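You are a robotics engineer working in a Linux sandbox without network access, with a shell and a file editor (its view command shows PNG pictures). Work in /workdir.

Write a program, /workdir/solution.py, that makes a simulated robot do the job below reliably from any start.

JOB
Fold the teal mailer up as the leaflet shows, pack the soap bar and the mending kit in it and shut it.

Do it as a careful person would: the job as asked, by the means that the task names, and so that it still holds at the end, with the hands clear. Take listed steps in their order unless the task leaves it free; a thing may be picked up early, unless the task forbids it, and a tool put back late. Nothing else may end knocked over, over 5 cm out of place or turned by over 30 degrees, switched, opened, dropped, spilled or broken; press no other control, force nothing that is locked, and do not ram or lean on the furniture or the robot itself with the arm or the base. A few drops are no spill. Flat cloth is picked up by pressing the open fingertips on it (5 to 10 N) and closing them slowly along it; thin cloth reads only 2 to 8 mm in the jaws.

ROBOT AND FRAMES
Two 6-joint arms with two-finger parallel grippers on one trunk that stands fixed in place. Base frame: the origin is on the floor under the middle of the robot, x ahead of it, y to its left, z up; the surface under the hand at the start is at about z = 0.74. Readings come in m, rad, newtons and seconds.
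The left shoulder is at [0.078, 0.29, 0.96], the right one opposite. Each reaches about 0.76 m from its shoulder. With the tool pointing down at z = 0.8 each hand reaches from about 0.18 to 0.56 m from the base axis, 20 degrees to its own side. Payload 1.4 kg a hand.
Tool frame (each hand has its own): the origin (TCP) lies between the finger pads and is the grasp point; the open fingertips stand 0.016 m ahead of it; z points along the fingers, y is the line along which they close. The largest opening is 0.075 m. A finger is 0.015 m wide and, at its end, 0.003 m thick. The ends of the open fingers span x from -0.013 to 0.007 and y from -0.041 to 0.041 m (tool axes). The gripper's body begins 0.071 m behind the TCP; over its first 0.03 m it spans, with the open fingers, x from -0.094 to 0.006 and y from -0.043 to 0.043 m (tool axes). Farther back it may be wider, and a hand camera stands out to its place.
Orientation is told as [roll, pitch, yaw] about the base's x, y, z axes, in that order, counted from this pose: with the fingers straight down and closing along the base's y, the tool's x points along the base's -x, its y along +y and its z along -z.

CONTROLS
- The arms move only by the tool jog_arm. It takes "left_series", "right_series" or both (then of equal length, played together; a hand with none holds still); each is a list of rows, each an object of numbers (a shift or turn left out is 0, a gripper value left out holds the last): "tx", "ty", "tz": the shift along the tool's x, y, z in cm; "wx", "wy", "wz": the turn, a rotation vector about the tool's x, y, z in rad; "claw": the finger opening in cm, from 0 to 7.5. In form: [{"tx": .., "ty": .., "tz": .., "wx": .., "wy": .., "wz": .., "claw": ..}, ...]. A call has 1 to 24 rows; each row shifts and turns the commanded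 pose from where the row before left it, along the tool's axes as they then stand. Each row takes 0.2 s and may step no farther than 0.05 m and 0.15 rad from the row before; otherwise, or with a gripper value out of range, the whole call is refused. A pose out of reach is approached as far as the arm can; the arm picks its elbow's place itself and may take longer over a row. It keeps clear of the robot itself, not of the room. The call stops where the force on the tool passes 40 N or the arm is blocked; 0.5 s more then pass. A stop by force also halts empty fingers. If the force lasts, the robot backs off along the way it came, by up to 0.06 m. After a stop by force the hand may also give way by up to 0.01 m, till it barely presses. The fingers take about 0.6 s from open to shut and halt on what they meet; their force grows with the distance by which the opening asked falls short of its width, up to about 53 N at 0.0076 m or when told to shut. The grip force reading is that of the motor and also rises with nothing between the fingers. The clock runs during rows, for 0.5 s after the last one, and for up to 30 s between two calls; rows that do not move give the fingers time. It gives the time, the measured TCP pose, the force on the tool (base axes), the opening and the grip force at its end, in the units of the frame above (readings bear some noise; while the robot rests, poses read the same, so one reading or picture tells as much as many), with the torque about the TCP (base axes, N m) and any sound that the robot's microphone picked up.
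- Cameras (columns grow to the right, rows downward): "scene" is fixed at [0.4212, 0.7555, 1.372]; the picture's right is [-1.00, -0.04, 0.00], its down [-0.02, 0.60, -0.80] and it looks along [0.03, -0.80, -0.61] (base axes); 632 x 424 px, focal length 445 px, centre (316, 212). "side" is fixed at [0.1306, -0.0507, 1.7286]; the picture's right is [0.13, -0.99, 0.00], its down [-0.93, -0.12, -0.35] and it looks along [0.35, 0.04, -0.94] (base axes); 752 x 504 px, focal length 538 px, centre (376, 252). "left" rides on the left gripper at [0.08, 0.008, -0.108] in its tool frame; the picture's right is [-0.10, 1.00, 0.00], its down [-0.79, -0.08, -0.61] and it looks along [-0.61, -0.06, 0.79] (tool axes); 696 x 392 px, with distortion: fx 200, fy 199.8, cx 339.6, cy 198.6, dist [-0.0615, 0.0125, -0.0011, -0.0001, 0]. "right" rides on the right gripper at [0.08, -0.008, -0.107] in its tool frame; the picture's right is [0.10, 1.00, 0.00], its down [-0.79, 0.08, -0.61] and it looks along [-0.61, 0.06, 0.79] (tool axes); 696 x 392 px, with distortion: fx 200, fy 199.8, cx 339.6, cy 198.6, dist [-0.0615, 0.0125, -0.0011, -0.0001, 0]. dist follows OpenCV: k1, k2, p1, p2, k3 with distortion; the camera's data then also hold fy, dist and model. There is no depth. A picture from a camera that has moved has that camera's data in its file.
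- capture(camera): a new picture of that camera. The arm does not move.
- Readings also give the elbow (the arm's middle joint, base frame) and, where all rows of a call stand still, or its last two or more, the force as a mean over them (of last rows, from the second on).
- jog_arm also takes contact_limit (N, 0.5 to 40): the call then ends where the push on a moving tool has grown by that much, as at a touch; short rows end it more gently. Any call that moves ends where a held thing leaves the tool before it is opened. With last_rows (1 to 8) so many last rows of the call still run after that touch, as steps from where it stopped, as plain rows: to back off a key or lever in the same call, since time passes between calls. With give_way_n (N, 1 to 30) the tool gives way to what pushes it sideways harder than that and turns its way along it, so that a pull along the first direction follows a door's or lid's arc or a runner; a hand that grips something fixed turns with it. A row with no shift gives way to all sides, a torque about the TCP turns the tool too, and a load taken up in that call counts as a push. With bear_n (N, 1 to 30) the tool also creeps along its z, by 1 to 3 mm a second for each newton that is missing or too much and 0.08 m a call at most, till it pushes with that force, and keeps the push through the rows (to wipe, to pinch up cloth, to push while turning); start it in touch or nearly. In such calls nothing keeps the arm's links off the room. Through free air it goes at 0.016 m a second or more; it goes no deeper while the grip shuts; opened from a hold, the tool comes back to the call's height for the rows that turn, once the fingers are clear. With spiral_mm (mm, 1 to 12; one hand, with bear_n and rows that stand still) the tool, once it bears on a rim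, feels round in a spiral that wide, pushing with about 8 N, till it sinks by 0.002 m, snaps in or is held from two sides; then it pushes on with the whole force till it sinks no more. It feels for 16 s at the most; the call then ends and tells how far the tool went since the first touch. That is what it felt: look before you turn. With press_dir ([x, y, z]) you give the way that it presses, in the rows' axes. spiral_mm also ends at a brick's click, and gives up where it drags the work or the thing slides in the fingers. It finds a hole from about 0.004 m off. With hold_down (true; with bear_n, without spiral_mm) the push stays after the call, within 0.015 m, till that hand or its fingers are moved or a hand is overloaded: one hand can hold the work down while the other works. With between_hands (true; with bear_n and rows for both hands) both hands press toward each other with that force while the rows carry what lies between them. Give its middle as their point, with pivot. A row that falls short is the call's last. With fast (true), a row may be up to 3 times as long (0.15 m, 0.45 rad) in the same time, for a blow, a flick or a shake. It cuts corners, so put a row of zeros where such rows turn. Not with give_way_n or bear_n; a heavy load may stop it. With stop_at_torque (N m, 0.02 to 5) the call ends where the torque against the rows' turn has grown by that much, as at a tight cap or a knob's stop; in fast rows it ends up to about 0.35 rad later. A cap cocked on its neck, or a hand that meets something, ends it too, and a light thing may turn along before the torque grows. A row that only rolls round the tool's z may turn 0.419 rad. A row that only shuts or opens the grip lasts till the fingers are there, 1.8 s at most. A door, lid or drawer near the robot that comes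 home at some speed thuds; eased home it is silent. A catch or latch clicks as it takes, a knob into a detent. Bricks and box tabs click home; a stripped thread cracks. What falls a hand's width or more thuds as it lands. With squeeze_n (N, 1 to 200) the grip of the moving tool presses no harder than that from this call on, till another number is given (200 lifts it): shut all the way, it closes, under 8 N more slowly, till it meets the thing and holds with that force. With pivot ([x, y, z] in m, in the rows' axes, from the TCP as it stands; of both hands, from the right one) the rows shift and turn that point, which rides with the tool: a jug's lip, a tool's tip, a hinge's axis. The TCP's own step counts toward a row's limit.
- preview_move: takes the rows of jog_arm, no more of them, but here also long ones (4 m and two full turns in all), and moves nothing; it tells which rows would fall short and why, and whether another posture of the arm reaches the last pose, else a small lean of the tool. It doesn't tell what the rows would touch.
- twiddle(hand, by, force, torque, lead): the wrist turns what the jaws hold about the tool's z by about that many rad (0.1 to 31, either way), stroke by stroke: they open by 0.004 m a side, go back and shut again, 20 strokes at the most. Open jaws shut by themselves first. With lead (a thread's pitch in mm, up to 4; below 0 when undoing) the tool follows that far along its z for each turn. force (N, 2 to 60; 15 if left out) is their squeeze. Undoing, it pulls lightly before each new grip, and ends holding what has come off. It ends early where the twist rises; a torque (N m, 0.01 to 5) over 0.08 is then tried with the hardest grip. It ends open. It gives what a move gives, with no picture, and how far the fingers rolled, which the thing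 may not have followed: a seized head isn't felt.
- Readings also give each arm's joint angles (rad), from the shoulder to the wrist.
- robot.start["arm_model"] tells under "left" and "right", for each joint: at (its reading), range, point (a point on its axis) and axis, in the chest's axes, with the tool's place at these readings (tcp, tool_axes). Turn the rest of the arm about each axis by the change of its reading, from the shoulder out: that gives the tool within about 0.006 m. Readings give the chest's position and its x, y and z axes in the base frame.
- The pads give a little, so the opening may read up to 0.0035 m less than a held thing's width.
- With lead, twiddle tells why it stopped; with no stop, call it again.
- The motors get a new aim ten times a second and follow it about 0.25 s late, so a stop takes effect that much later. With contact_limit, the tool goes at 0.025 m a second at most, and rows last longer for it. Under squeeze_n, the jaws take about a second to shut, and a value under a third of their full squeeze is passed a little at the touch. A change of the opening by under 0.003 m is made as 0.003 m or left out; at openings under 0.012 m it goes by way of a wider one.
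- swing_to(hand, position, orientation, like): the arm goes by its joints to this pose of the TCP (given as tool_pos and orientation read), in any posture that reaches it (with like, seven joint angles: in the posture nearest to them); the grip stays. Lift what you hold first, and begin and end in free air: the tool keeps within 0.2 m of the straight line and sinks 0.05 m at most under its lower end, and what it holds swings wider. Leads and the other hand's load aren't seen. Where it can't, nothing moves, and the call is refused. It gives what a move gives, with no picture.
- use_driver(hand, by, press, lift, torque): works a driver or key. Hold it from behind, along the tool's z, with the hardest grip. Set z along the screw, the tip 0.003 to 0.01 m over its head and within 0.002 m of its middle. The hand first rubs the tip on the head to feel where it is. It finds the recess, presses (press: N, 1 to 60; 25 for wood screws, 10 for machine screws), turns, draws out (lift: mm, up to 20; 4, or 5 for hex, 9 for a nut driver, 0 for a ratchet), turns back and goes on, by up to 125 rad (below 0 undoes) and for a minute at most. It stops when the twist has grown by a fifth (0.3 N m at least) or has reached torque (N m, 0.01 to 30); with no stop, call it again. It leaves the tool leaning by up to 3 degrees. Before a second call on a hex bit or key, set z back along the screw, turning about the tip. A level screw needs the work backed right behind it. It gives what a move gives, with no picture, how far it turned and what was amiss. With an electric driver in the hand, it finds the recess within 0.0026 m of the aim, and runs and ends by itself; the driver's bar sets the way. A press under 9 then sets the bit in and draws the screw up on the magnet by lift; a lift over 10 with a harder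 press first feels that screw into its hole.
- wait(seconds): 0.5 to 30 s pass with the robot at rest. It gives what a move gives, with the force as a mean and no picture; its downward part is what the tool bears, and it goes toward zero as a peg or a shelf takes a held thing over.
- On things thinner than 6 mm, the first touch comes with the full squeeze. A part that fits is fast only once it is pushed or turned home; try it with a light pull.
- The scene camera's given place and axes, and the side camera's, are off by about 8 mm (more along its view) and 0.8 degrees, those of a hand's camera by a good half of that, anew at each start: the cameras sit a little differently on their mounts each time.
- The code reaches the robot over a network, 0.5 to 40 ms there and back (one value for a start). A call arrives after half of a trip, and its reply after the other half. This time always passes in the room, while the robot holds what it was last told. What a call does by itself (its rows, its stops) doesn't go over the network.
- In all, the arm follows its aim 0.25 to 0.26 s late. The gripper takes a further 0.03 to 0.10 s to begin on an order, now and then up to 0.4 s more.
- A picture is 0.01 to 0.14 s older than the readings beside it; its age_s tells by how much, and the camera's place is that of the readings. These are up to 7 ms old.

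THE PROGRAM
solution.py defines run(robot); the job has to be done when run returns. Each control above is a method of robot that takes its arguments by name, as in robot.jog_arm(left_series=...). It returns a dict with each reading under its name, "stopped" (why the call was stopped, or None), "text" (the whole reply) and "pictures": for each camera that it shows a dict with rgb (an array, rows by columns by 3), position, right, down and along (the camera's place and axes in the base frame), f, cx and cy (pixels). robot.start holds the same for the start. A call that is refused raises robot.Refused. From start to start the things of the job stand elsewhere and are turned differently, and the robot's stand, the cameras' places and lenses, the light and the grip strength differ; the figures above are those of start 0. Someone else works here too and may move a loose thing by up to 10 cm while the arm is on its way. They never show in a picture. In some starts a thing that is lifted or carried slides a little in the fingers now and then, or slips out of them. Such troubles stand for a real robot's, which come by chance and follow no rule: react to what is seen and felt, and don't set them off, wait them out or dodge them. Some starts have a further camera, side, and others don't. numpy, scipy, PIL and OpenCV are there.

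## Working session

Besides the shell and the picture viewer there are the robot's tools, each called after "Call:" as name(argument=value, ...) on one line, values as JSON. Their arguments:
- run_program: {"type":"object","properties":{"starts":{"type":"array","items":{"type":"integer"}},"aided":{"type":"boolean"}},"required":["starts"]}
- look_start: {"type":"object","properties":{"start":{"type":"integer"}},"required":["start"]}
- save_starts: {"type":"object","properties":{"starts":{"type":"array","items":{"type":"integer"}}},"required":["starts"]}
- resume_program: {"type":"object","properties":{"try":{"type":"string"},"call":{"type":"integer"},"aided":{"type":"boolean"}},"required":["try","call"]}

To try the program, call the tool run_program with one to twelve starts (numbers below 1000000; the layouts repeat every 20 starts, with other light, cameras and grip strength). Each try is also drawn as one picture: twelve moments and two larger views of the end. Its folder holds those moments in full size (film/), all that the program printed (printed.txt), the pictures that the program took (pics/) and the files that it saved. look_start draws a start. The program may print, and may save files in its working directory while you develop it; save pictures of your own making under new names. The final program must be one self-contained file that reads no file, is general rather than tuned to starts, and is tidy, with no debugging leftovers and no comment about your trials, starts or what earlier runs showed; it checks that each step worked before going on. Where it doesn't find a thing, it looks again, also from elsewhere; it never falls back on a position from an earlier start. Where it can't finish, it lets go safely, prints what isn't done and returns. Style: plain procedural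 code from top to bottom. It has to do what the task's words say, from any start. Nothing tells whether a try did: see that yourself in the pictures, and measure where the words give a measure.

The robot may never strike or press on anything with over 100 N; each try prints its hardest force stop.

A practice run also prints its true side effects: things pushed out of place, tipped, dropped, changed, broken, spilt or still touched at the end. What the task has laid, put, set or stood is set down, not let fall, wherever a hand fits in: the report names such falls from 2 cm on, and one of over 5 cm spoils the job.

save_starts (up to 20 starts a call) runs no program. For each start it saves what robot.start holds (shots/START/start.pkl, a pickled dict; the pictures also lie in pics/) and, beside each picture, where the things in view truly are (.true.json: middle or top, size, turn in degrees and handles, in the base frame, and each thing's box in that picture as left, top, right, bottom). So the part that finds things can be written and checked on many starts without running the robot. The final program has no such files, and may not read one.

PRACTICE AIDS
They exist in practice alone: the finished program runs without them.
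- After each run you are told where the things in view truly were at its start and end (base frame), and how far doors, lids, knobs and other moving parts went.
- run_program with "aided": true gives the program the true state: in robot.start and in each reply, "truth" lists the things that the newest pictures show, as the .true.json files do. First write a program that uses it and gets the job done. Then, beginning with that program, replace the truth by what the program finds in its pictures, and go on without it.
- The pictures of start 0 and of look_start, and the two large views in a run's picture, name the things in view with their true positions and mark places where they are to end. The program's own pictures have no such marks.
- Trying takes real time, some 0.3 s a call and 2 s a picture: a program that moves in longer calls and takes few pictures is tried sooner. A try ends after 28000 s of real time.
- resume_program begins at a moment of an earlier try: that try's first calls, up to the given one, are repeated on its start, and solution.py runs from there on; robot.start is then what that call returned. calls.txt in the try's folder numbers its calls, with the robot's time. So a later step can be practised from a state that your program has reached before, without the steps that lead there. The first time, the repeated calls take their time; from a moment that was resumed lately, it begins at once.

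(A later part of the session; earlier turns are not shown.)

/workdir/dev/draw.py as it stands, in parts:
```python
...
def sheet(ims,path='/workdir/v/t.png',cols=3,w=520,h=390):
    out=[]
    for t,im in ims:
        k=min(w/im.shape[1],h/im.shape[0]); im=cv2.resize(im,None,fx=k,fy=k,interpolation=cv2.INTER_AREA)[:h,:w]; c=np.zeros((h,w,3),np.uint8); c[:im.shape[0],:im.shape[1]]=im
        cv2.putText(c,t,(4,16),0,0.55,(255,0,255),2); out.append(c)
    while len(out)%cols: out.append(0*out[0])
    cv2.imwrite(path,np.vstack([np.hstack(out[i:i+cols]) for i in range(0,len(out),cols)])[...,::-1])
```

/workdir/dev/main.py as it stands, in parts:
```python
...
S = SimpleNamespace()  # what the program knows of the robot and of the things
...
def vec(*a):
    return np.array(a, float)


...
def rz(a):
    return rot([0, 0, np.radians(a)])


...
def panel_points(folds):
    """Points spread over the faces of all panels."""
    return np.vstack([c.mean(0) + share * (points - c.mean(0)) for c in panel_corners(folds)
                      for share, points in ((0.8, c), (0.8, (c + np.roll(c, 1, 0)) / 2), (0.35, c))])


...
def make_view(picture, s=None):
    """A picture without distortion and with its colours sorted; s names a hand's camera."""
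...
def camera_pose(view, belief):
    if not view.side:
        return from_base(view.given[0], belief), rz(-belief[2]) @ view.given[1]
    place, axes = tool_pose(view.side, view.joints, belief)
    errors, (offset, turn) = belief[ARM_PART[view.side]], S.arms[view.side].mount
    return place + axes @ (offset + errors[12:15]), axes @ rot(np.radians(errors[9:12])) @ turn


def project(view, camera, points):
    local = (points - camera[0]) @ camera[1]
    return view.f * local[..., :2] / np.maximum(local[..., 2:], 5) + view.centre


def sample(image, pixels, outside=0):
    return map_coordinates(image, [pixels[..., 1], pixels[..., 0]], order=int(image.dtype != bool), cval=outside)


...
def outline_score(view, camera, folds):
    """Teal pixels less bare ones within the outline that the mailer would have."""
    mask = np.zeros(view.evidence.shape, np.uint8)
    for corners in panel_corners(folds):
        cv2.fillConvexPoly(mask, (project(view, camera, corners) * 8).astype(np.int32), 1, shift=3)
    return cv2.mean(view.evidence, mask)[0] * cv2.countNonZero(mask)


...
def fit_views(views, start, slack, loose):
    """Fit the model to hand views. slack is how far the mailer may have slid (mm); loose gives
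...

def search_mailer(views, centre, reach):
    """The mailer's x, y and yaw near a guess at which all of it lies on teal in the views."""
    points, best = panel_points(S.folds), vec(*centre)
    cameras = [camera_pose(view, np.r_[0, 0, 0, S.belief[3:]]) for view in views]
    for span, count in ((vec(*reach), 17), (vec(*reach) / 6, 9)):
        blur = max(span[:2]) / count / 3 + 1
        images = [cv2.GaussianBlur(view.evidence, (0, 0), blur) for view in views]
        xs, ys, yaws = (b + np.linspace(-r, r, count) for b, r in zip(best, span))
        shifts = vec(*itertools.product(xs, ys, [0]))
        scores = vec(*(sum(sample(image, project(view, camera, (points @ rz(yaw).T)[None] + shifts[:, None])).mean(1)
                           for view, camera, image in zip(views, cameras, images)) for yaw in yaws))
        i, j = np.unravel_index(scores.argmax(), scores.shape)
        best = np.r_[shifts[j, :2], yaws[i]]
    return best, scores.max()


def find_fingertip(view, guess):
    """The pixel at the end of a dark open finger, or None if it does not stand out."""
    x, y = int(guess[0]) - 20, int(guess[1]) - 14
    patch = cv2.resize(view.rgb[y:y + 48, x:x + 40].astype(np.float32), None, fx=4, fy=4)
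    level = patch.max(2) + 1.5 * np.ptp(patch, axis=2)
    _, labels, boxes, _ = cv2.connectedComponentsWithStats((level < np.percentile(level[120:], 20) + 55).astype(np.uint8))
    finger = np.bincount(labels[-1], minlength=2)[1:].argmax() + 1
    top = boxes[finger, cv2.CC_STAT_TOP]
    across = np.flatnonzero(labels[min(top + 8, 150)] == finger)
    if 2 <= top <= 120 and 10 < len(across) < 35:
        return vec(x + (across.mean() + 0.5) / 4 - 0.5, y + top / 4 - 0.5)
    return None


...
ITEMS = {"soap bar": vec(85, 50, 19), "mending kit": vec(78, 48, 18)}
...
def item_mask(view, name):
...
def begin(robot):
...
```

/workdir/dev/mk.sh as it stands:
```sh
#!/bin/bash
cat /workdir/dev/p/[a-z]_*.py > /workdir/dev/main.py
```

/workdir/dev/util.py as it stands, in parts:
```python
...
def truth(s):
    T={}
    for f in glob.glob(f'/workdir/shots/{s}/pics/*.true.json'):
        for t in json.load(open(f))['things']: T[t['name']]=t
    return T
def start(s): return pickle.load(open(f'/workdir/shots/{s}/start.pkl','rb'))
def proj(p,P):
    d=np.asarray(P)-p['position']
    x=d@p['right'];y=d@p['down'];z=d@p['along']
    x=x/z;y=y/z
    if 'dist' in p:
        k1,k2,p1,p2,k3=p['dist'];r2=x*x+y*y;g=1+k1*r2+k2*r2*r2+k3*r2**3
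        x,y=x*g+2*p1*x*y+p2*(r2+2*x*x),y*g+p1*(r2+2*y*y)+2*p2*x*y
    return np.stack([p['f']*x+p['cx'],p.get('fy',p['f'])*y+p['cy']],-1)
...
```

```bash
cd /workdir/runs; for r in 029 033 050 051 058 059 062 064; do echo == $r; grep -v "look\|^#[0-9]* snap" ${r}_start0/log.txt | cut -c1-170 | sed 's/ t0$//' | head -40; done
```

```text
== 029
#22 down L1,192,6 e-4,0,0 F0,0,-3 R0,-194,5 e-4,-2,-1 F0,0,-1 | | b 0,-0,1 y-0
#23 in L2,184,6 e-3,3,0 F0,-6,-5 R4,-174,7 e-1,7,1 F1,4,-2 | | b 2,5,2 y-0
#24 bend L2,188,34 e-3,0,-2 F0,0,2 R4,-189,34 e-1,0,-1 F0,0,1 | Lt=13 Li=7 Rt=15 Ri=1 | b 2,0,2 y-0
#26 under L0,191,29 e-1,1,-1 F0,-1,0 o26.5 R-2,-192,29 e-2,-2,-1 F0,1,0 o26.2 | Lo=2 Lt=15 Li=8 Ro=3 Rt=18 Ri=3 | b 3,1,2 y-1
#27 pinch L1,194,29 e1,-2,2 F0,1,0 o2.1 R0,-193,29 e0,3,2 F0,0,-1 o2.1 | Lo=2 Lt=20 Li=14 Rt=27 Ri=9 | b 4,2,2 y-1 t1
#28 front L13,191,64 e0,1,1 F1,-3,0 o2.1 R10,-190,65 e-3,0,2 F1,3,0 o2.1 | Lo=-6 Lt=26 Li=17 Ro=-8 Rt=34 Ri=11 F~-18 B~31 B+lid~30 | b 27,2,50 y-1 t33
#31 back L40,190,68 e1,0,4 F0,-2,-1 o2.1 R41,-190,68 e2,0,4 F-1,3,-1 o2.1 | Lo=3 Lt=21 Li=13 Rt=28 Ri=8 F~37 B~-7 | b 26,1,42 y-0 t38
#35 out L-6,242,66 e2,-1,3 F0,1,0 o30.1 R-7,-244,66 e1,-1,2 F0,1,-1 o30.1 | Lo=1 Lt=13 Li=8 Rt=16 Ri=2 F~9 | b 4,4,11 y-0 t10
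#39 hold R-30,-65,1 e-5,-3,-2 F1,1,-8 | B=9 Lt=13 Li=8 Rt=16 Ri=2 B+lid~9 | b -0,1,1 y0
#40 under L175,117,5 e3,2,1 F0,0,0 | B=9 Rt=16 Ri=2 B+lid~9 | b 0,0,1 y0
#41 b17 L178,80,24 e12,10,-3 F-1,-2,1 | B=16 lid=1 Lt=12 Lw=9 Rt=15 Ri=2 B+lid~18 | b 10,-6,1 y-9
#42 b30 L149,73,43 e0,5,-4 F0,-1,0 | B=8 Lt=12 Rt=15 Ri=2 B+lid~8 | b 12,-7,1 y-10
#44 b50 L118,72,63 e0,4,-2 F1,-2,0 | B=8 Lt=12 Li=7 Rt=15 Ri=2 B+lid~8 | b 12,-7,1 y-10
#45 b72 L82,70,63 e-1,2,-3 F1,-1,1 | B=8 Lt=12 Li=7 Rt=15 Ri=2 B+lid~8 | b 12,-7,1 y-10
#47 ease L149,68,48 e0,0,1 F1,0,0 | B=8 Lt=12 Rt=15 Ri=2 B+lid~8 | b 12,-7,1 y-10
#50 hold R-10,-139,1 e-5,-1,-2 F0,-1,-6 | B=8 Lt=12 Li=7 Rt=15 Ri=2 B+lid~8 | b 12,-6,1 y-11
#51 b50 L115,68,63 e-3,0,-2 F1,0,1 | B=8 Lt=12 Li=7 Rt=15 Ri=2 B+lid~8 | b 12,-6,1 y-11
#52 b72 L82,69,63 e-2,1,-2 F1,-1,0 | B=8 Lt=12 Li=7 Rt=15 Ri=2 B+lid~8 | b 12,-6,1 y-11
#53 b90 L60,69,56 e-2,1,-1 F0,0,0 | B=8 Lt=12 Li=7 Rt=15 Ri=2 B+lid~8 | b 12,-6,1 y-11
#54 b115 L38,69,50 e-2,1,0 F0,-1,0 | B=8 Lt=12 Li=7 Rt=15 Ri=2 | b 12,-6,1 y-11
#55 b140 L14,68,34 e-2,0,1 F0,0,0 | B=8 Lt=12 Li=7 Rt=15 Ri=2 | b 12,-6,1 y-11
#58 ease L77,69,45 e-1,1,0 F1,0,0 | B=8 Lt=12 Li=7 Rt=15 Ri=2 B+lid~8 | b 12,-6,1 y-11
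== 033
#30 pinch R-1,-194,30 e-1,2,3 F0,0,-1 o2.1 | Lt=12 Li=7 Rt=26 Ri=10 Rbe=1 | b -0,3,1 y0
#31 lift R-19,-195,61 e-5,1,-1 F1,0,0 o2.1 | Lt=12 Li=7 Ro=4 Rt=26 Ri=8 Rbe=1 F~-16 B~16 B+lid~17 | b -7,-0,30 y0 t17
#32 under L170,62,37 e2,7,-8 F1,-3,0 | Lw=4 Ro=6 Rt=27 Ri=7 Rfe=2 Rbe=1 F~-15 B+lid~16 | b -7,-2,32 y0 t17
#34 lower R-6,-196,39 e-3,0,0 F0,0,0 o2.1 | B=2 Lw=4 Ro=7 Rt=33 Ri=11 Rfe=5 Rbe=1 F~-5 B+lid~8 | b -4,-4,38 y1 t15
#36 out R-26,-151,111 e-1,-1,1 F1,0,-2 | B=1 Lw=3 Rt=16 Ri=2 Rfe=2 Rbe=1 F~-6 B+lid~9 | b -6,-4,39 y1 t14
#38 hold R-23,-17,-3 e-1,-2,-6 F0,-1,-21 | F=1 B=20 lid=6 Lw=41 Rt=15 Rfe=1 Rbe=1 B+lid~25 | b -1,-6,1 y-3
#40 b35 L156,58,57 e3,3,-4 F-2,0,2 R-22,-18,-3 e0,-3,-6 F0,-1,-21 | F=1 B=30 lid=7 Lw=39 Rt=15 Rfe=1 Rbe=1 B+lid~36 | b -1,-6,1 y-3
#41 b50 L133,60,78 e1,5,-5 F-2,-1,2 R-22,-18,-3 e0,-3,-6 F0,-1,-20 | F=1 B=46 lid=7 Lw=31 Rt=15 Rfe=1 Rbe=1 B+lid~53 | b -1,-6,1 y-3
#42 b65 L108,58,92 e1,3,-4 F-3,0,1 R-22,-18,-2 e0,-3,-5 F1,-1,-21 | F=1 B=63 lid=7 Lw=21 Rt=15 Rfe=1 Rbe=1 B+lid~69 | b -1,-6,1 y-3
#44 b75 L86,53,97 e-2,3,1 F-2,-2,0 R-21,-18,-2 e1,-3,-5 F1,-1,-20 | F=1 B=76 lid=6 Lw=19 Rt=15 Rfe=1 Rbe=1 B+lid~82 | b -1,-6,1 y-3
#45 b85 L55,41,78 e-13,-4,7 F-2,0,-1 R-21,-18,-2 e1,-3,-5 F2,-1,-20 | F=1 B=95 lid=4 Lt=12 Lw=19 Rfe=1 Rbe=1 B+lid~99 | b -1,-6,1 y-3
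#46 b100 L21,43,50 e-31,-2,-7 F-1,-1,-3 R-20,-18,-2 e2,-3,-5 F3,-1,-20 | F=1 B=131 Lt=12 Lw=19 Rfe=1 B+lid~132 | b -1,-6,1 y-3
#48 b115 L17,44,47 e-20,-1,-7 F-3,0,-4 R-21,-18,-2 e1,-3,-5 F3,-1,-20 | F=1 B=135 lid=-3 Lt=12 Lbe=-1 Lw=19 Rfe=1 Rbe=-1 B+lid~131 | b -1,-6,1 y-3
#49 b132 L14,44,43 e-6,-1,-2 F-4,1,-7 R-21,-18,-2 e1,-3,-5 F2,-1,-20 | F=1 B=138 lid=-7 Lt=12 Lbe=-6 Lw=19 Rfe=1 Rbe=-6 B+lid~131 | b -1,-6,1 y-3
#52 ease L81,43,52 e-1,-2,3 F0,1,-1 R-22,-19,-3 e0,-4,-6 F0,-1,-21 | F=1 B=79 Lt=12 Lbe=-1 Lw=19 Rt=15 Rfe=1 Rbe=-1 B+lid~78 | b -1,-6,1 y-3
== 050
#48 b135 L14,44,44 e-8,-1,4 F-4,-1,-7 R-21,-18,-2 e1,-3,-5 F2,-1,-20 | F=1 B=138 lid=-7 Lt=12 Lbe=-6 Lw=19 Rfe=1 Rbe=-6 B+lid~131 | b -1,-6,1 y-3
#49 b145 L10,45,41 e-5,0,7 F-5,-2,-12 R-21,-18,-2 e1,-3,-5 F2,-1,-20 | F=1 B=141 lid=-12 Lt=12 Lbe=-12 Lw=19 Rfe=1 Rbe=-12 B+lid~129 | b -1,-6,1 y-3
#50 b154 L4,46,33 e-7,1,6 F-7,-2,-19 R-21,-18,-2 e1,-3,-5 F2,-1,-20 | F=1 B=147 lid=-24 Lt=12 Lbe=-28 Lw=19 Rfe=1 Rbe=-28 B+lid~124 | b -1,-6,1 y-3
#51 b163 L-2,46,19 e-9,1,-1 F-6,0,-22 R-21,-18,-2 e1,-3,-5 F2,-1,-21 | F=1 B=161 lid=-47 Lt=12 Lbe=-76 Lw=19 Rfe=1 Rbe=-76 B+lid~114 | b -1,-6,1 y-3
#52 b168 L-1,46,17 e-7,1,2 F-5,-1,-25 R-21,-18,-2 e1,-3,-5 F2,-1,-21 | F=1 B=162 lid=-48 Lt=12 Lbe=-77 Lw=19 Rfe=1 Rbe=-79 B+lid~114 | b -1,-6,1 y-3
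#54 ease L74,44,50 e0,-1,3 F0,0,0 R-22,-19,-3 e0,-4,-6 F0,-1,-21 | F=1 B=91 lid=-20 Lt=12 Lbe=-40 Lw=19 Rt=15 Rfe=1 Rbe=-40 B+lid~71 | b -1,-6,1 y-3
== 051
#61 press L-30,70,4 e-2,2,1 F0,0,-4 R-30,-72,2 e-2,-3,-1 F0,0,-4 | F=1 B=85 Lt=12 Li=7 Lbe=-33 Rt=15 Ri=2 Rfe=1 Rbe=-40 | b 0,0,1 y0
#62 drag L66,88,4 e0,3,1 F3,-1,-6 R79,-55,3 e-1,-5,0 F3,2,-6 | B=80 Lt=12 Li=7 Lbe=-33 Rt=15 Ri=1 Rfe=1 Rbe=-34 | b 92,17,1 y3
[441.  -3.  -3.]
#67 hold L-82,38,4 e-4,3,1 F1,0,-17 | B=79 Lt=12 Li=7 Rt=15 Ri=1 Rfe=1 Rbe=-34 B+lid~59 | b 0,0,2 y0
#70 pinch R0,-195,30 e0,1,3 F0,0,-1 o2.3 | B=79 Lt=12 Li=7 Ro=1 Rt=26 Ri=9 Rfe=1 Rbe=-34 B+lid~59 | b 0,-1,1 y0
#71 tw20 R-15,-195,47 e-2,1,3 F1,1,-1 o2.1 | F=20 B=79 Lo=2 Lt=12 Lbe=-33 Ro=2 Rt=27 Ri=8 Rfe=1 Rbe=-34 B+lid~79 | b -3,-1,20 y0 t20
#72 tw35 R-29,-195,55 e-4,1,2 F2,1,-1 o2.1 | F=34 B=79 Lo=3 Lt=12 Lbe=-33 Ro=2 Rt=26 Ri=8 Rfe=1 Rbe=-34 B+lid~93 | b -10,-2,32 y0 t35
#73 tw52 R-47,-195,58 e-5,1,-1 F2,1,0 o2.1 | F=51 B=83 Lo=3 Lt=12 Lbe=-33 Ro=2 Rt=27 Ri=8 Rfe=1 Rbe=-34 B+lid~114 | b -21,-2,44 y0 t52
#75 lower R-17,-194,48 e-3,2,3 F1,0,-1 o2.1 | F=21 B=83 Lo=3 Lt=12 Lbe=-33 Ro=2 Rt=26 Ri=8 Rfe=1 Rbe=-34 B+lid~84 | b -3,-1,21 y0 t21
#77 flat R-2,-195,32 e-1,1,3 F1,1,-1 o2.1 | F=21 B=83 Lt=12 Lbe=-33 Ro=2 Rt=26 Ri=8 Rfe=1 Rbe=-34 B+lid~64 | b 0,-3,3 y0 t1
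#79 out L-142,40,50 e-2,0,0 F1,0,-2 R-7,-131,101 e-2,-1,1 F0,1,-1 | F=21 B=82 lid=-20 Lt=12 Rt=16 Ri=2 Rfe=1 Rbe=-34 B+lid~62 | b -1,-1,1 y0
#81 hold R7,-45,-1 e-7,-7,-4 F0,0,-20 | F=21 B=82 lid=-20 Lbe=-33 Rt=16 Ri=2 Rfe=1 Rbe=-34 B+lid~62 | b -1,-1,1 y0
#82 under L-109,34,8 e-3,2,-3 F1,0,-1 | F=21 B=82 lid=-20 Lbe=-33 Rt=16 Ri=2 Rfe=1 Rbe=-34 B+lid~62 | b -1,-1,1 y0
#83 f L-15,37,12 e-12,3,-4 F9,0,-30 | F=162 B=82 lid=-20 Lt=12 Lfe=-78 Lbe=-33 Rt=16 Rfe=-78 Rbe=-34 B+lid~62 | b 0,-1,1 y0
#84 ease L-77,35,49 e-1,1,0 F0,0,-1 | F=88 B=82 lid=-20 Lt=12 Lfe=-40 Rt=16 Ri=2 Rfe=-40 Rbe=-34 B+lid~62 | b 0,-1,1 y0
#89 ear L-42,53,22 e-12,-5,0 F-1,0,0 | F=80 B=82 lid=-20 Lt=12 Lfe=166 Lbe=-33 Rt=16 Rfe=-40 Rbe=-34 B+lid~62 | b 0,0,1 y0
#91 ease L-30,110,21 e-3,0,-1 F0,0,0 | F=80 B=82 lid=-20 Lt=12 Li=7 Lfe=85 Lbe=-33 Rt=16 Rfe=-40 Rbe=-34 | b 0,0,1 y0
#94 ear L41,65,28 e9,7,3 F1,-3,-1 | F=80 B=79 Lt=12 Li=7 Lfe=85 Lbe=147 Lw=13 Rt=16 Rfe=-40 Rbe=-34 B+lid~52 | b 0,0,1 y0
#96 ease L30,110,24 e0,0,0 F-1,1,0 | F=80 B=79 Lt=12 Li=7 Lfe=85 Lbe=75 Lw=14 Rt=16 Rfe=-40 Rbe=-34 B+lid~55 | b 0,0,1 y0
#101 hold L-5,41,3 e-5,3,0 F0,0,-19 | F=81 B=79 lid=-24 Lt=12 Lfe=85 Lbe=75 Lw=14 Rt=16 Ri=2 Rfe=-40 B+lid~55 | b 0,0,1 y0
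#103 ear R-47,-56,25 e-14,2,0 F-1,1,0 | F=70 B=79 lid=-24 Lt=12 Lfe=85 Lbe=75 Rt=16 Ri=2 Rfe=163 Rbe=-34 | b 0,0,1 y0
#105 ease R-33,-111,25 e-3,-1,-1 F0,1,0 | F=70 B=79 lid=-24 Lt=12 Lfe=85 Lbe=75 Rt=16 Ri=2 Rfe=84 Rbe=-34 | b 0,0,1 y0
#108 ear R43,-60,32 e9,-2,6 F2,2,-1 | F=70 B=63 lid=-24 Lt=12 Lfe=85 Lbe=75 Rt=16 Rfe=84 Rbe=142 B+lid~40 | b 0,0,1 y0
#110 ease R31,-111,25 e0,-1,-1 F0,0,0 | F=70 B=65 Lt=12 Lfe=85 Lbe=75 Rt=16 Ri=2 Rfe=84 Rbe=72 B+lid~41 | b 0,0,1 y0
== 058
#88 ear L38,53,26 e9,-1,8 F1,-1,0 | F=88 B=79 lid=-21 Lt=12 Lfe=-40 Lbe=155 Lw=16 Rt=16 Rfe=-40 Rbe=-34 B+lid~59 | b 0,0,1 y0
#89 ear L49,49,28 e14,-2,11 F1,0,1 | F=88 B=79 lid=-21 Lt=12 Lfe=-40 Lbe=172 Lw=16 Rt=16 Rfe=-40 Rbe=-34 B+lid~59 | b 0,0,1 y0
#90 ear L49,49,23 e10,1,7 F4,0,0 | F=88 B=79 lid=-21 Lt=12 Lfe=-40 Lbe=172 Lw=16 Rt=16 Rfe=-40 Rbe=-34 B+lid~59 | b 0,0,1 y0
#92 ease L26,111,18 e1,-1,0 F-1,1,1 | F=88 B=79 lid=-21 Lt=12 Li=7 Lfe=-40 Lbe=93 Lw=16 Rt=16 Rfe=-40 Rbe=-34 B+lid~59 | b 0,0,1 y0
#95 ear L-42,53,21 e-13,-5,0 F-1,0,0 | F=80 B=79 lid=-21 Lt=12 Li=7 Lfe=167 Lbe=93 Rt=16 Rfe=-40 Rbe=-34 B+lid~59 | b 0,0,1 y-1
#96 ease L-30,110,20 e-2,0,-1 F0,0,0 | F=80 B=79 lid=-21 Lt=12 Li=7 Lfe=86 Lbe=93 Rt=16 Rfe=-40 Rbe=-34 B+lid~59 | b 0,0,1 y-1
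#102 hold L-5,41,3 e-5,3,0 F0,0,-19 | F=81 B=79 lid=-21 Lt=12 Li=7 Lfe=86 Lbe=93 Lw=16 Rt=16 Ri=2 B+lid~59 | b 0,0,1 y-1
#104 ear R39,-53,28 e9,1,8 F1,1,0 | F=81 B=68 lid=-21 Lt=12 Lfe=86 Lbe=93 Rt=16 Ri=2 Rfe=-40 Rbe=146 B+lid~47 | b 0,0,1 y-1
#105 ear R52,-52,31 e16,-2,13 F1,1,0 | F=81 B=58 lid=-21 Lt=12 Lfe=86 Lbe=93 Rt=16 Ri=2 Rfe=-40 Rbe=155 B+lid~38 | b 0,0,1 y-1
#106 ear R66,-51,36 e26,-4,18 F0,-1,2 | F=81 B=49 lid=-21 Lt=12 Li=7 Lfe=86 Lbe=93 Rt=16 Rfe=-40 Rbe=161 B+lid~28 | b 0,0,1 y-1
#108 ease R26,-113,20 e0,-1,0 F0,0,-1 | F=81 B=64 Lt=12 Li=7 Lfe=86 Lbe=93 Rt=16 Ri=2 Rfe=-40 Rbe=85 B+lid~44 | b 0,0,1 y-1
#111 ear R-46,-56,24 e-14,2,0 F-1,1,0 | F=71 B=64 lid=-21 Lt=12 Li=7 Lfe=86 Lbe=93 Rt=16 Ri=2 Rfe=164 Rbe=85 | b 0,0,1 y0
#112 ease R-33,-111,24 e-3,-1,0 F0,0,0 | F=71 B=64 lid=-21 Lt=12 Li=7 Lfe=86 Lbe=93 Rt=16 Ri=2 Rfe=84 Rbe=85 | b 0,0,1 y0
== 059
#116 nudge R61,-63,31 e3,-1,1 F-4,0,0 | F=71 B=92 lid=-22 Lt=12 Lfe=86 Lbe=93 Rt=15 Rfe=84 Rbe=85 Rw=-2 B+lid~71 | b 0,0,1 y-1
#117 ease R90,-62,30 e0,0,0 F0,0,0 | F=71 B=89 lid=-22 Lt=12 Lfe=86 Lbe=93 Lw=16 Rt=15 Rbe=85 Rw=-2 B+lid~68 | b 0,0,1 y-1
#120 nudge R-57,-62,42 e1,0,2 F4,1,-2 | F=92 B=89 lid=-22 Lt=12 Lfe=86 Lbe=93 Lw=16 Rt=15 Rfe=84 Rbe=85 B+lid~68 | b 0,0,1 y-1
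#121 ease R-92,-63,41 e-2,-1,1 F0,0,0 | F=88 B=89 lid=-22 Lt=12 Lfe=86 Lbe=93 Lw=16 Rt=15 Rfe=84 Rbe=85 B+lid~68 | b 0,0,1 y-1
#125 under R-10,-209,6 e-2,-1,0 F0,0,0 | F=88 B=89 lid=-22 Lt=12 Lfe=86 Lbe=93 Lw=16 Rt=15 Ri=2 Rfe=84 B+lid~68 | b 0,0,1 y-1
#128 r65,30 R-11,-124,96 e-3,1,2 F1,2,-1 o39.8 | F=87 B=88 Lt=12 Lfe=86 Lbe=93 Ro=60 Rt=31 Ri=9 Rfe=86 Rbe=86 Rw=-1 B+lid~66 | b 0,0,1 y-1
#129 r90,40 R-11,-75,82 e-3,4,4 F0,1,-1 o64.9 | F=87 B=88 Lt=12 Lfe=86 Lbe=93 Ro=90 Rt=29 Ri=8 Rfe=90 Rbe=90 Rw=-1 B+lid~66 | b 0,0,1 y-1
#131 r92,90 R-10,-63,52 e-2,2,3 F1,3,-3 o65.1 | F=87 B=88 Lt=12 Lfe=86 Lbe=93 Ro=90 Rt=73 Ri=12 Rfe=90 Rbe=90 Rw=-1 B+lid~66 | b 0,0,1 y-1
#133 r90,140 R-10,-67,37 e-2,5,6 F1,3,-4 o38.4 | F=87 B=88 Lt=12 Lfe=86 Lbe=93 Ro=90 Rt=99 Ri=31 Rfe=90 Rbe=90 Rw=-1 B+lid~66 | b 0,0,1 y-1
#134 r90,160 R-9,-75,32 e-1,3,7 F1,3,-4 o23.5 | F=87 B=88 Lt=12 Lfe=86 Lbe=93 Ro=90 Rt=99 Ri=57 Rfe=90 Rbe=90 Rw=-1 B+lid~66 | b 0,0,1 y-1 t0 stopped in row 2 (right hand
stopped in row 2 (right hand): the held thing left the tool; the commanded pose is now the measured one
== 062
#134 deep R0,-68,18 e0,3,6 F1,0,-3 o38.0 | F=87 B=88 Lt=12 Lfe=86 Lbe=93 Ro=90 Rt=99 Ri=49 Rfe=90 Rbe=90 Rw=-1 B+lid~66 | b 0,0,1 y-1
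#136 o30 R2,-74,15 e2,1,4 F0,0,-1 o31.1 | F=87 B=88 Lt=12 Lfe=86 Lbe=93 Ro=90 Rt=99 Ri=59 Rfe=90 Rbe=90 Rw=-1 B+lid~66 | b 0,0,1 y-1
0.5
#137 o24 R2,-76,16 e2,2,5 F0,0,-1 o25.8 | F=87 B=88 Lt=12 Lfe=86 Lbe=93 Ro=89 Rt=98 Ri=63 Rfe=89 Rbe=89 Rw=-1 B+lid~66 | b 0,0,1 y-1
8.6
#138 o18 R1,-82,16 e1,-1,5 F0,0,-1 o17.7 | F=87 B=87 Lt=12 Lfe=86 Lbe=93 Ro=90 Rt=80 Ri=99 Rfe=89 Rbe=90 Rw=-1 B+lid~66 | b 0,0,1 y-1 t0 heard: click, click stopped in ro
#139 o18 R1,-82,16 e1,-1,5 F0,0,-1 o17.7 | F=88 B=88 Lt=12 Lfe=86 Lbe=93 Ro=90 Rt=80 Ri=99 Rfe=90 Rbe=90 Rw=-1 B+lid~66 | b 0,0,1 y-1
0.0
#140 o12 R2,-83,15 e2,1,4 F0,0,-1 o12.0 | F=88 B=88 Lt=12 Lfe=86 Lbe=93 Ro=90 Rt=80 Ri=99 Rfe=90 Rbe=90 Rw=-1 B+lid~66 | b 0,0,1 y-1
0.4
#141 o0 R2,-84,15 e2,2,4 F0,0,-1 o8.7 | F=88 B=88 Lt=12 Lfe=86 Lbe=93 Ro=90 Rt=81 Ri=99 Rfe=90 Rbe=90 Rw=-1 B+lid~66 | b 0,0,2 y-1
52.8
#143 open R-1,-85,13 e0,1,2 F0,0,-1 o39.8 | F=88 B=88 Lt=12 Lfe=86 Lbe=93 Ro=90 Rt=82 Ri=98 Rfe=90 Rbe=90 Rw=-1 B+lid~66 | b 0,0,1 y-1
== 064
#148 free L-11,191,106 e-3,1,-4 F0,0,2 R0,-80,99 e0,0,-1 F0,0,1 | F=88 B=88 lid=-22 Lt=12 Li=7 Lw=16 Ro=90 Rt=82 Ri=98 Rfe=90 Rbe=90 Rw=-1 B+lid~66 | b 0,0,1 y-1
#149 swing 0.8s L-11,190,107 e-3,0,-3 F0,0,0 | F=88 B=88 lid=-22 Lt=12 Li=7 Lw=16 Ro=90 Rt=82 Ri=98 Rfe=90 Rbe=90 Rw=-1 B+lid~66 | b 0,0,1 y-1
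#150 swing 0.7s R0,-80,99 e0,0,-1 F0,0,0 | F=88 B=88 lid=-22 Lt=12 Li=7 Lw=16 Ro=90 Rt=82 Ri=98 Rfe=90 Rbe=90 Rw=-1 B+lid~66 | b 0,0,1 y-1
#152 hold R-6,-43,0 e-6,-5,-3 F0,0,-19 | F=88 B=88 lid=-22 Lt=12 Li=7 Lw=16 Ro=90 Rt=82 Ri=98 Rfe=90 Rbe=90 Rw=-1 B+lid~66 | b 0,0,1 y-1
#154 under L-10,209,5 e-2,1,-1 F0,0,0 | F=88 B=88 lid=-22 Lt=12 Li=7 Ro=90 Rt=82 Ri=98 Rfe=90 Rbe=90 Rw=-1 B+lid~66 | b 0,0,1 y-1
#155 r0 L-10,73,83 e-2,-5,5 F0,-1,-1 o64.9 | F=88 B=88 Lo=90 Lt=24 Li=14 Lfe=90 Lbe=93 Ro=90 Rt=82 Ri=98 Rfe=90 Rbe=90 | b 0,0,1 y-1
#156 r4 L-7,69,38 e1,-3,7 F2,-4,-6 o37.5 | F=88 B=88 Lo=90 Lt=99 Li=32 Lfe=90 Lbe=92 Ro=90 Rt=82 Ri=98 Rfe=90 Rbe=90 | b 0,0,1 y-1
#157 deep L2,69,16 e2,-2,6 F1,0,-2 o36.8 | F=88 B=88 Lo=90 Lt=99 Li=52 Lfe=90 Lbe=92 Ro=90 Rt=82 Ri=98 Rfe=90 Rbe=90 | b 0,0,1 y-1
#158 pinch L4,85,15 e4,-1,6 F0,0,-2 o8.7 | F=88 B=88 Lo=90 Lt=73 Li=108 Lfe=90 Lbe=90 Ro=90 Rt=82 Ri=98 Rfe=90 Rbe=90 | b 1,0,1 y-1
#159 open L3,85,14 e2,-1,5 F0,0,-2 o29.7 | F=88 B=88 Lo=90 Lt=78 Li=101 Lfe=90 Lbe=90 Ro=90 Rt=82 Ri=98 Rfe=90 Rbe=90 | b 1,0,1 y-1
#163 free L-28,170,133 e2,0,3 F0,0,-1 R-32,-171,130 e-2,-1,0 F0,0,0 | Lo=90 Lt=79 Li=100 Lfe=90 Lbe=90 Lw=15 Ro=90 Rt=82 Ri=98 Rfe=90 Rbe=90 Rw=-1 F~88 B~88 B+lid~66 | b 
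#164 swing 0.8s L-28,170,133 e2,0,3 F0,0,-1 | Lo=90 Lt=79 Li=100 Lfe=90 Lbe=90 Lw=15 Ro=90 Rt=82 Ri=98 Rfe=90 Rbe=90 Rw=-1 F~88 B~88 B+lid~66 | b 1,0,1 y-1
#165 swing 0.8s R-32,-171,130 e-2,-1,0 F0,0,0 | Lo=90 Lt=79 Li=100 Lfe=90 Lbe=90 Lw=15 Ro=90 Rt=82 Ri=98 Rfe=90 Rbe=90 Rw=-1 F~88 B~88 B+lid~66 | b 1,0,1 y-1
```

View /workdir/runs/058_start0/film.png

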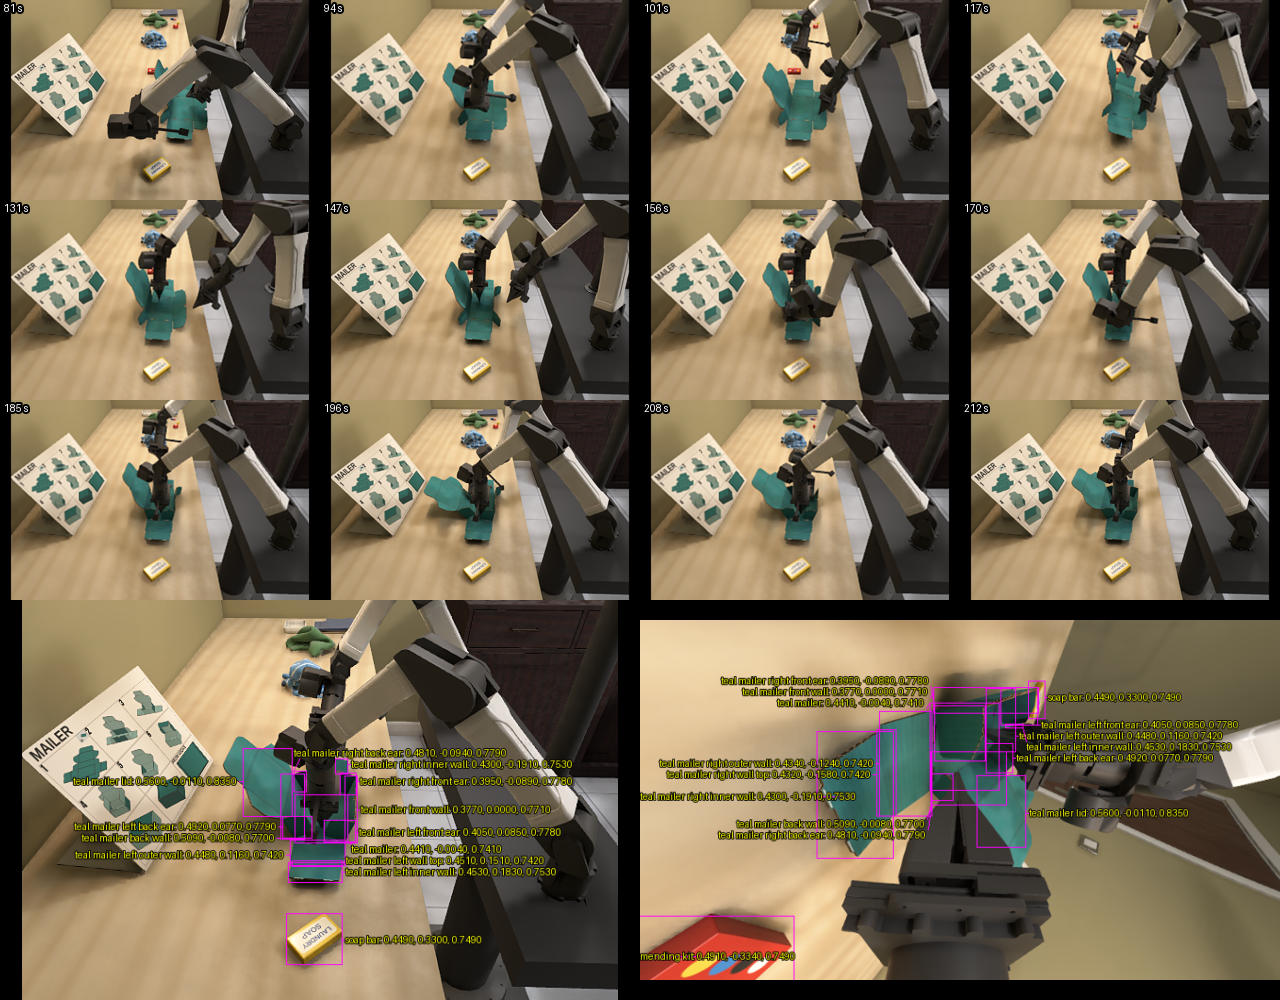

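```bash
cd /workdir/dev; python - <<'E'
import re
s=open('p/b_see.py').read()
a=s.index('def search_mailer'); b=s.index('def find_fingertip')
s=s[:a]+'''def search_mailer(views, centre, reach):
    """The x, y and yaw near a guess at which the mailer best covers the teal in the views."""
    points = panel_points(S.folds)
    cameras = [camera_pose(view, np.r_[0, 0, 0, S.belief[3:]]) for view in views]

    def best_places(centre, span, counts):
        images = [cv2.GaussianBlur(view.evidence, (0, 0), 1 + span[0] / counts[0] / 3) for view in views]
        xs, ys, yaws = (c + np.linspace(-r, r, n) for c, r, n in zip(centre, span, counts))
        shifts = vec(*itertools.product(xs, ys, [0]))
        scores = vec(*(sum(sample(image, project(view, camera, (points @ rz(yaw).T)[None] + shifts[:, None])).mean(1)
                           for view, camera, image in zip(views, cameras, images)) for yaw in yaws))
        return [np.r_[shifts[scores[i].argmax(), :2], yaws[i]] for i in np.argsort(-scores.max(1))]

    def covered(place):
        return sum(outline_score(view, camera_pose(view, np.r_[place, S.belief[3:]]), S.folds) / max((view.evidence > 0).sum(), 2000)
                   for view in views)

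    rough = best_places(centre, reach, [2 * int(r / step) + 1 for r, step in zip(reach, (16, 16, 7))])[:10]
    return max((best_places(place, (15, 15, 4), (7, 7, 5))[0] for place in rough), key=covered)


'''+s[b:]
open('p/b_see.py','w').write(s)
E
./mk.sh; cat > t2.py <<'E'
import main as M, util, draw, time, numpy as np
from main import *
np.set_printoptions(suppress=True,precision=1,linewidth=200)
ims=[]
for n in range(20):
    st=util.start(n); T=util.truth(n); begin(SimpleNamespace(start=st)); t=T['teal mailer']; tr=vec(t['centre'][0]*1000,t['centre'][1]*1000,t['yaw']+90)
    V={k:make_view(p,{'left':1,'right':-1}.get(k)) for k,p in st['pictures'].items()}
    t0=time.time(); b=search_mailer([V['scene']],(380,0,0),(210,280,180)); t1=time.time()
    b2=search_mailer([V[k] for k in('scene','left','right')],(380,0,0),(210,280,180))
    o=f'{n} {b-tr} {b2-tr} {t1-t0:.1f}s'
    S.belief[:3]=b; vs=[V['left'],V['right']]; f=fit_views(vs,S.belief,1,{}); S.belief=f.belief
    o+=f' fit {f.found.sum()}/{f.expected.sum()} {f.belief[:3]-tr}'
    print(o)
    for k in ITEMS:
        t=T[k]; p=st['pictures']['scene']; q=util.proj(p,np.array(t['centre'])).astype(int); m=item_mask(V['scene'],k)
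        pad=lambda a:np.pad(a,((60,60),(60,60),(0,0)))[q[1]+20:q[1]+100,q[0]+20:q[0]+100]
        if 0<=q[0]<p['rgb'].shape[1] and 0<=q[1]<p['rgb'].shape[0]: ims.append((f'{n}',np.hstack([pad(p['rgb']),pad(np.dstack([m*255]*3))])))
draw.sheet(ims,cols=6,w=240,h=120)
E
python t2.py
```

```text
0 [  1.  -13.9   0.8] [-0.2  2.5 -0.4] 1.1s fit 682/750 [-1.7 -2.7 -1.1]
1 [14.2 -4.3  0.2] [14.2 -4.3  2.2] 1.1s fit 667/740 [ 6.1 -2.   0.5]
2 [-1.8 -7.7 -0.8] [-1.8 -7.7 -0.8] 1.0s fit 494/597 [ 7.  -3.8 -0.9]
3 [ 8.1 15.9  1.6] [-14.2  -2.   -2.4] 1.0s fit 726/755 [-2.9  5.  -1. ]
4 [ 7.1 11.5 -0.4] [ 7.1 -8.5 -3.6] 1.0s fit 765/804 [ 4.1 -0.2  0.2]
5 [10.2  0.6 -0.8] [10.2  2.1 -0.8] 0.9s fit 836/886 [4.8 4.  0.9]
6 [ 12.7 -13.6  -0.4] [ 51.2 -95.9 111.6] 1.1s fit 393/432 [ 2.9 -4.1 -0.9]
7 [ -1.8 -28.    1.2] [-6.8  4.9  0.4] 1.1s fit 759/789 [ 4.9 -8.   0.7]
8 [ -8.3 -17.1   0.6] [-8.3 -0.6 -2.6] 1.2s fit 653/712 [ 0.2 -3.7 -2.6]
9 [-5.6  5.8 -0.4] [-10.6   5.8  -0.4] 1.0s fit 691/741 [ 7.2  5.3 -1.3]
10 [ 6.2  4.  -0.4] [7.3 2.5 0.8] 1.2s fit 533/607 [ 7.3  3.5 -0.5]
11 [ 5.4 -4.1  0.6] [ 0.4 -2.6  0.6] 1.7s fit 741/773 [-0.8 -2.7  2. ]
12 [ 9.9 18.6  0.4] [ 80.7 -29.4 113.6] 1.7s fit 576/680 [12.7  4.7  2.1]
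13 [  6.5 -10.5  -0.4] [  0.4 -15.5  -0.4] 1.4s fit 735/786 [-1.6 -7.   0.8]
14 [-6.8  7.1  0. ] [-5.7  0.6  0. ] 1.3s fit 693/760 [1.1 0.4 0.1]
15 [-5.3 12.5  0. ] [-5.3  1.   2. ] 1.0s fit 719/773 [ 4.7  0.7 -0.8]
16 [-1.2  6.   0. ] [-1.2 11.  -1.2] 1.1s fit 555/640 [8.5 1.3 0.3]
17 [-0.2 24.2  0.8] [-16.4   2.7   2.8] 1.1s fit 317/568 [-0.2 10.5 -0.8]
18 [8.5 8.  0.6] [8.5 8.  0.6] 1.2s fit 392/531 [5.9 2.6 0. ]
19 [-17.4  -6.6   0.4] [-21.2   1.3  -0.8] 1.1s fit 387/506 [-3.9  4.2  0.8]
```

View /workdir/v/t.png

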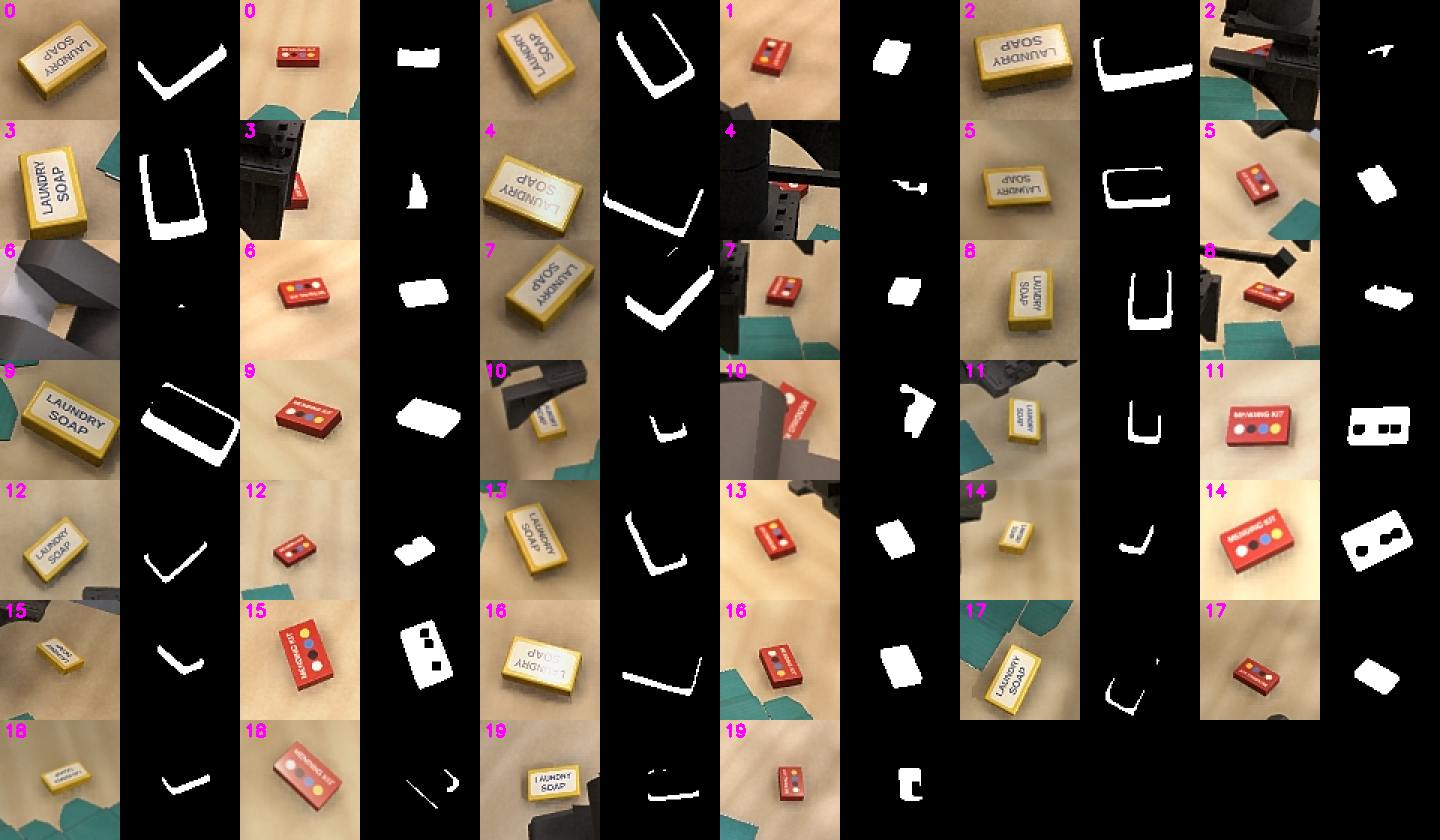

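```bash
cd /workdir/dev; cat > t3.py <<'E'
import main as M, util, draw, time, numpy as np
from main import *
ims=[]
for n in range(20):
    st=util.start(n); T=util.truth(n); begin(SimpleNamespace(start=st))
    V={k:make_view(p,{'left':1,'right':-1}.get(k)) for k,p in st['pictures'].items()}
    for k in ITEMS:
        c='left' if k[0]=='s' else 'right'; v=V[c]
        q=project(v,v.given,vec(*T[k]['centre'])*1000).astype(int)
        r,g,b=cv2.split(cv2.GaussianBlur(v.rgb.astype(np.float32),(0,0),0.7)/v.wood+0.02)
        ra=b/g if k[0]=='s' else g/r
        im=np.zeros(v.rgb.shape,np.uint8); im[ra<0.88]=(0,0,160); im[ra<0.8]=(0,160,0); im[ra<0.7]=(255,255,0); im[ra<0.6]=(255,255,255); im[ra>1.12]=(120,0,0)
        pad=lambda a:np.pad(a,((80,80),(80,80),(0,0)))[q[1]+10:q[1]+150,q[0]+10:q[0]+150]
        if 0<=q[0]<v.rgb.shape[1] and 0<=q[1]<v.rgb.shape[0]: ims.append((f'{n}',np.hstack([pad(v.rgb),pad(im)])))
draw.sheet(ims,cols=6,w=260,h=130)
E
python t3.py
```

```text
(no output)
```

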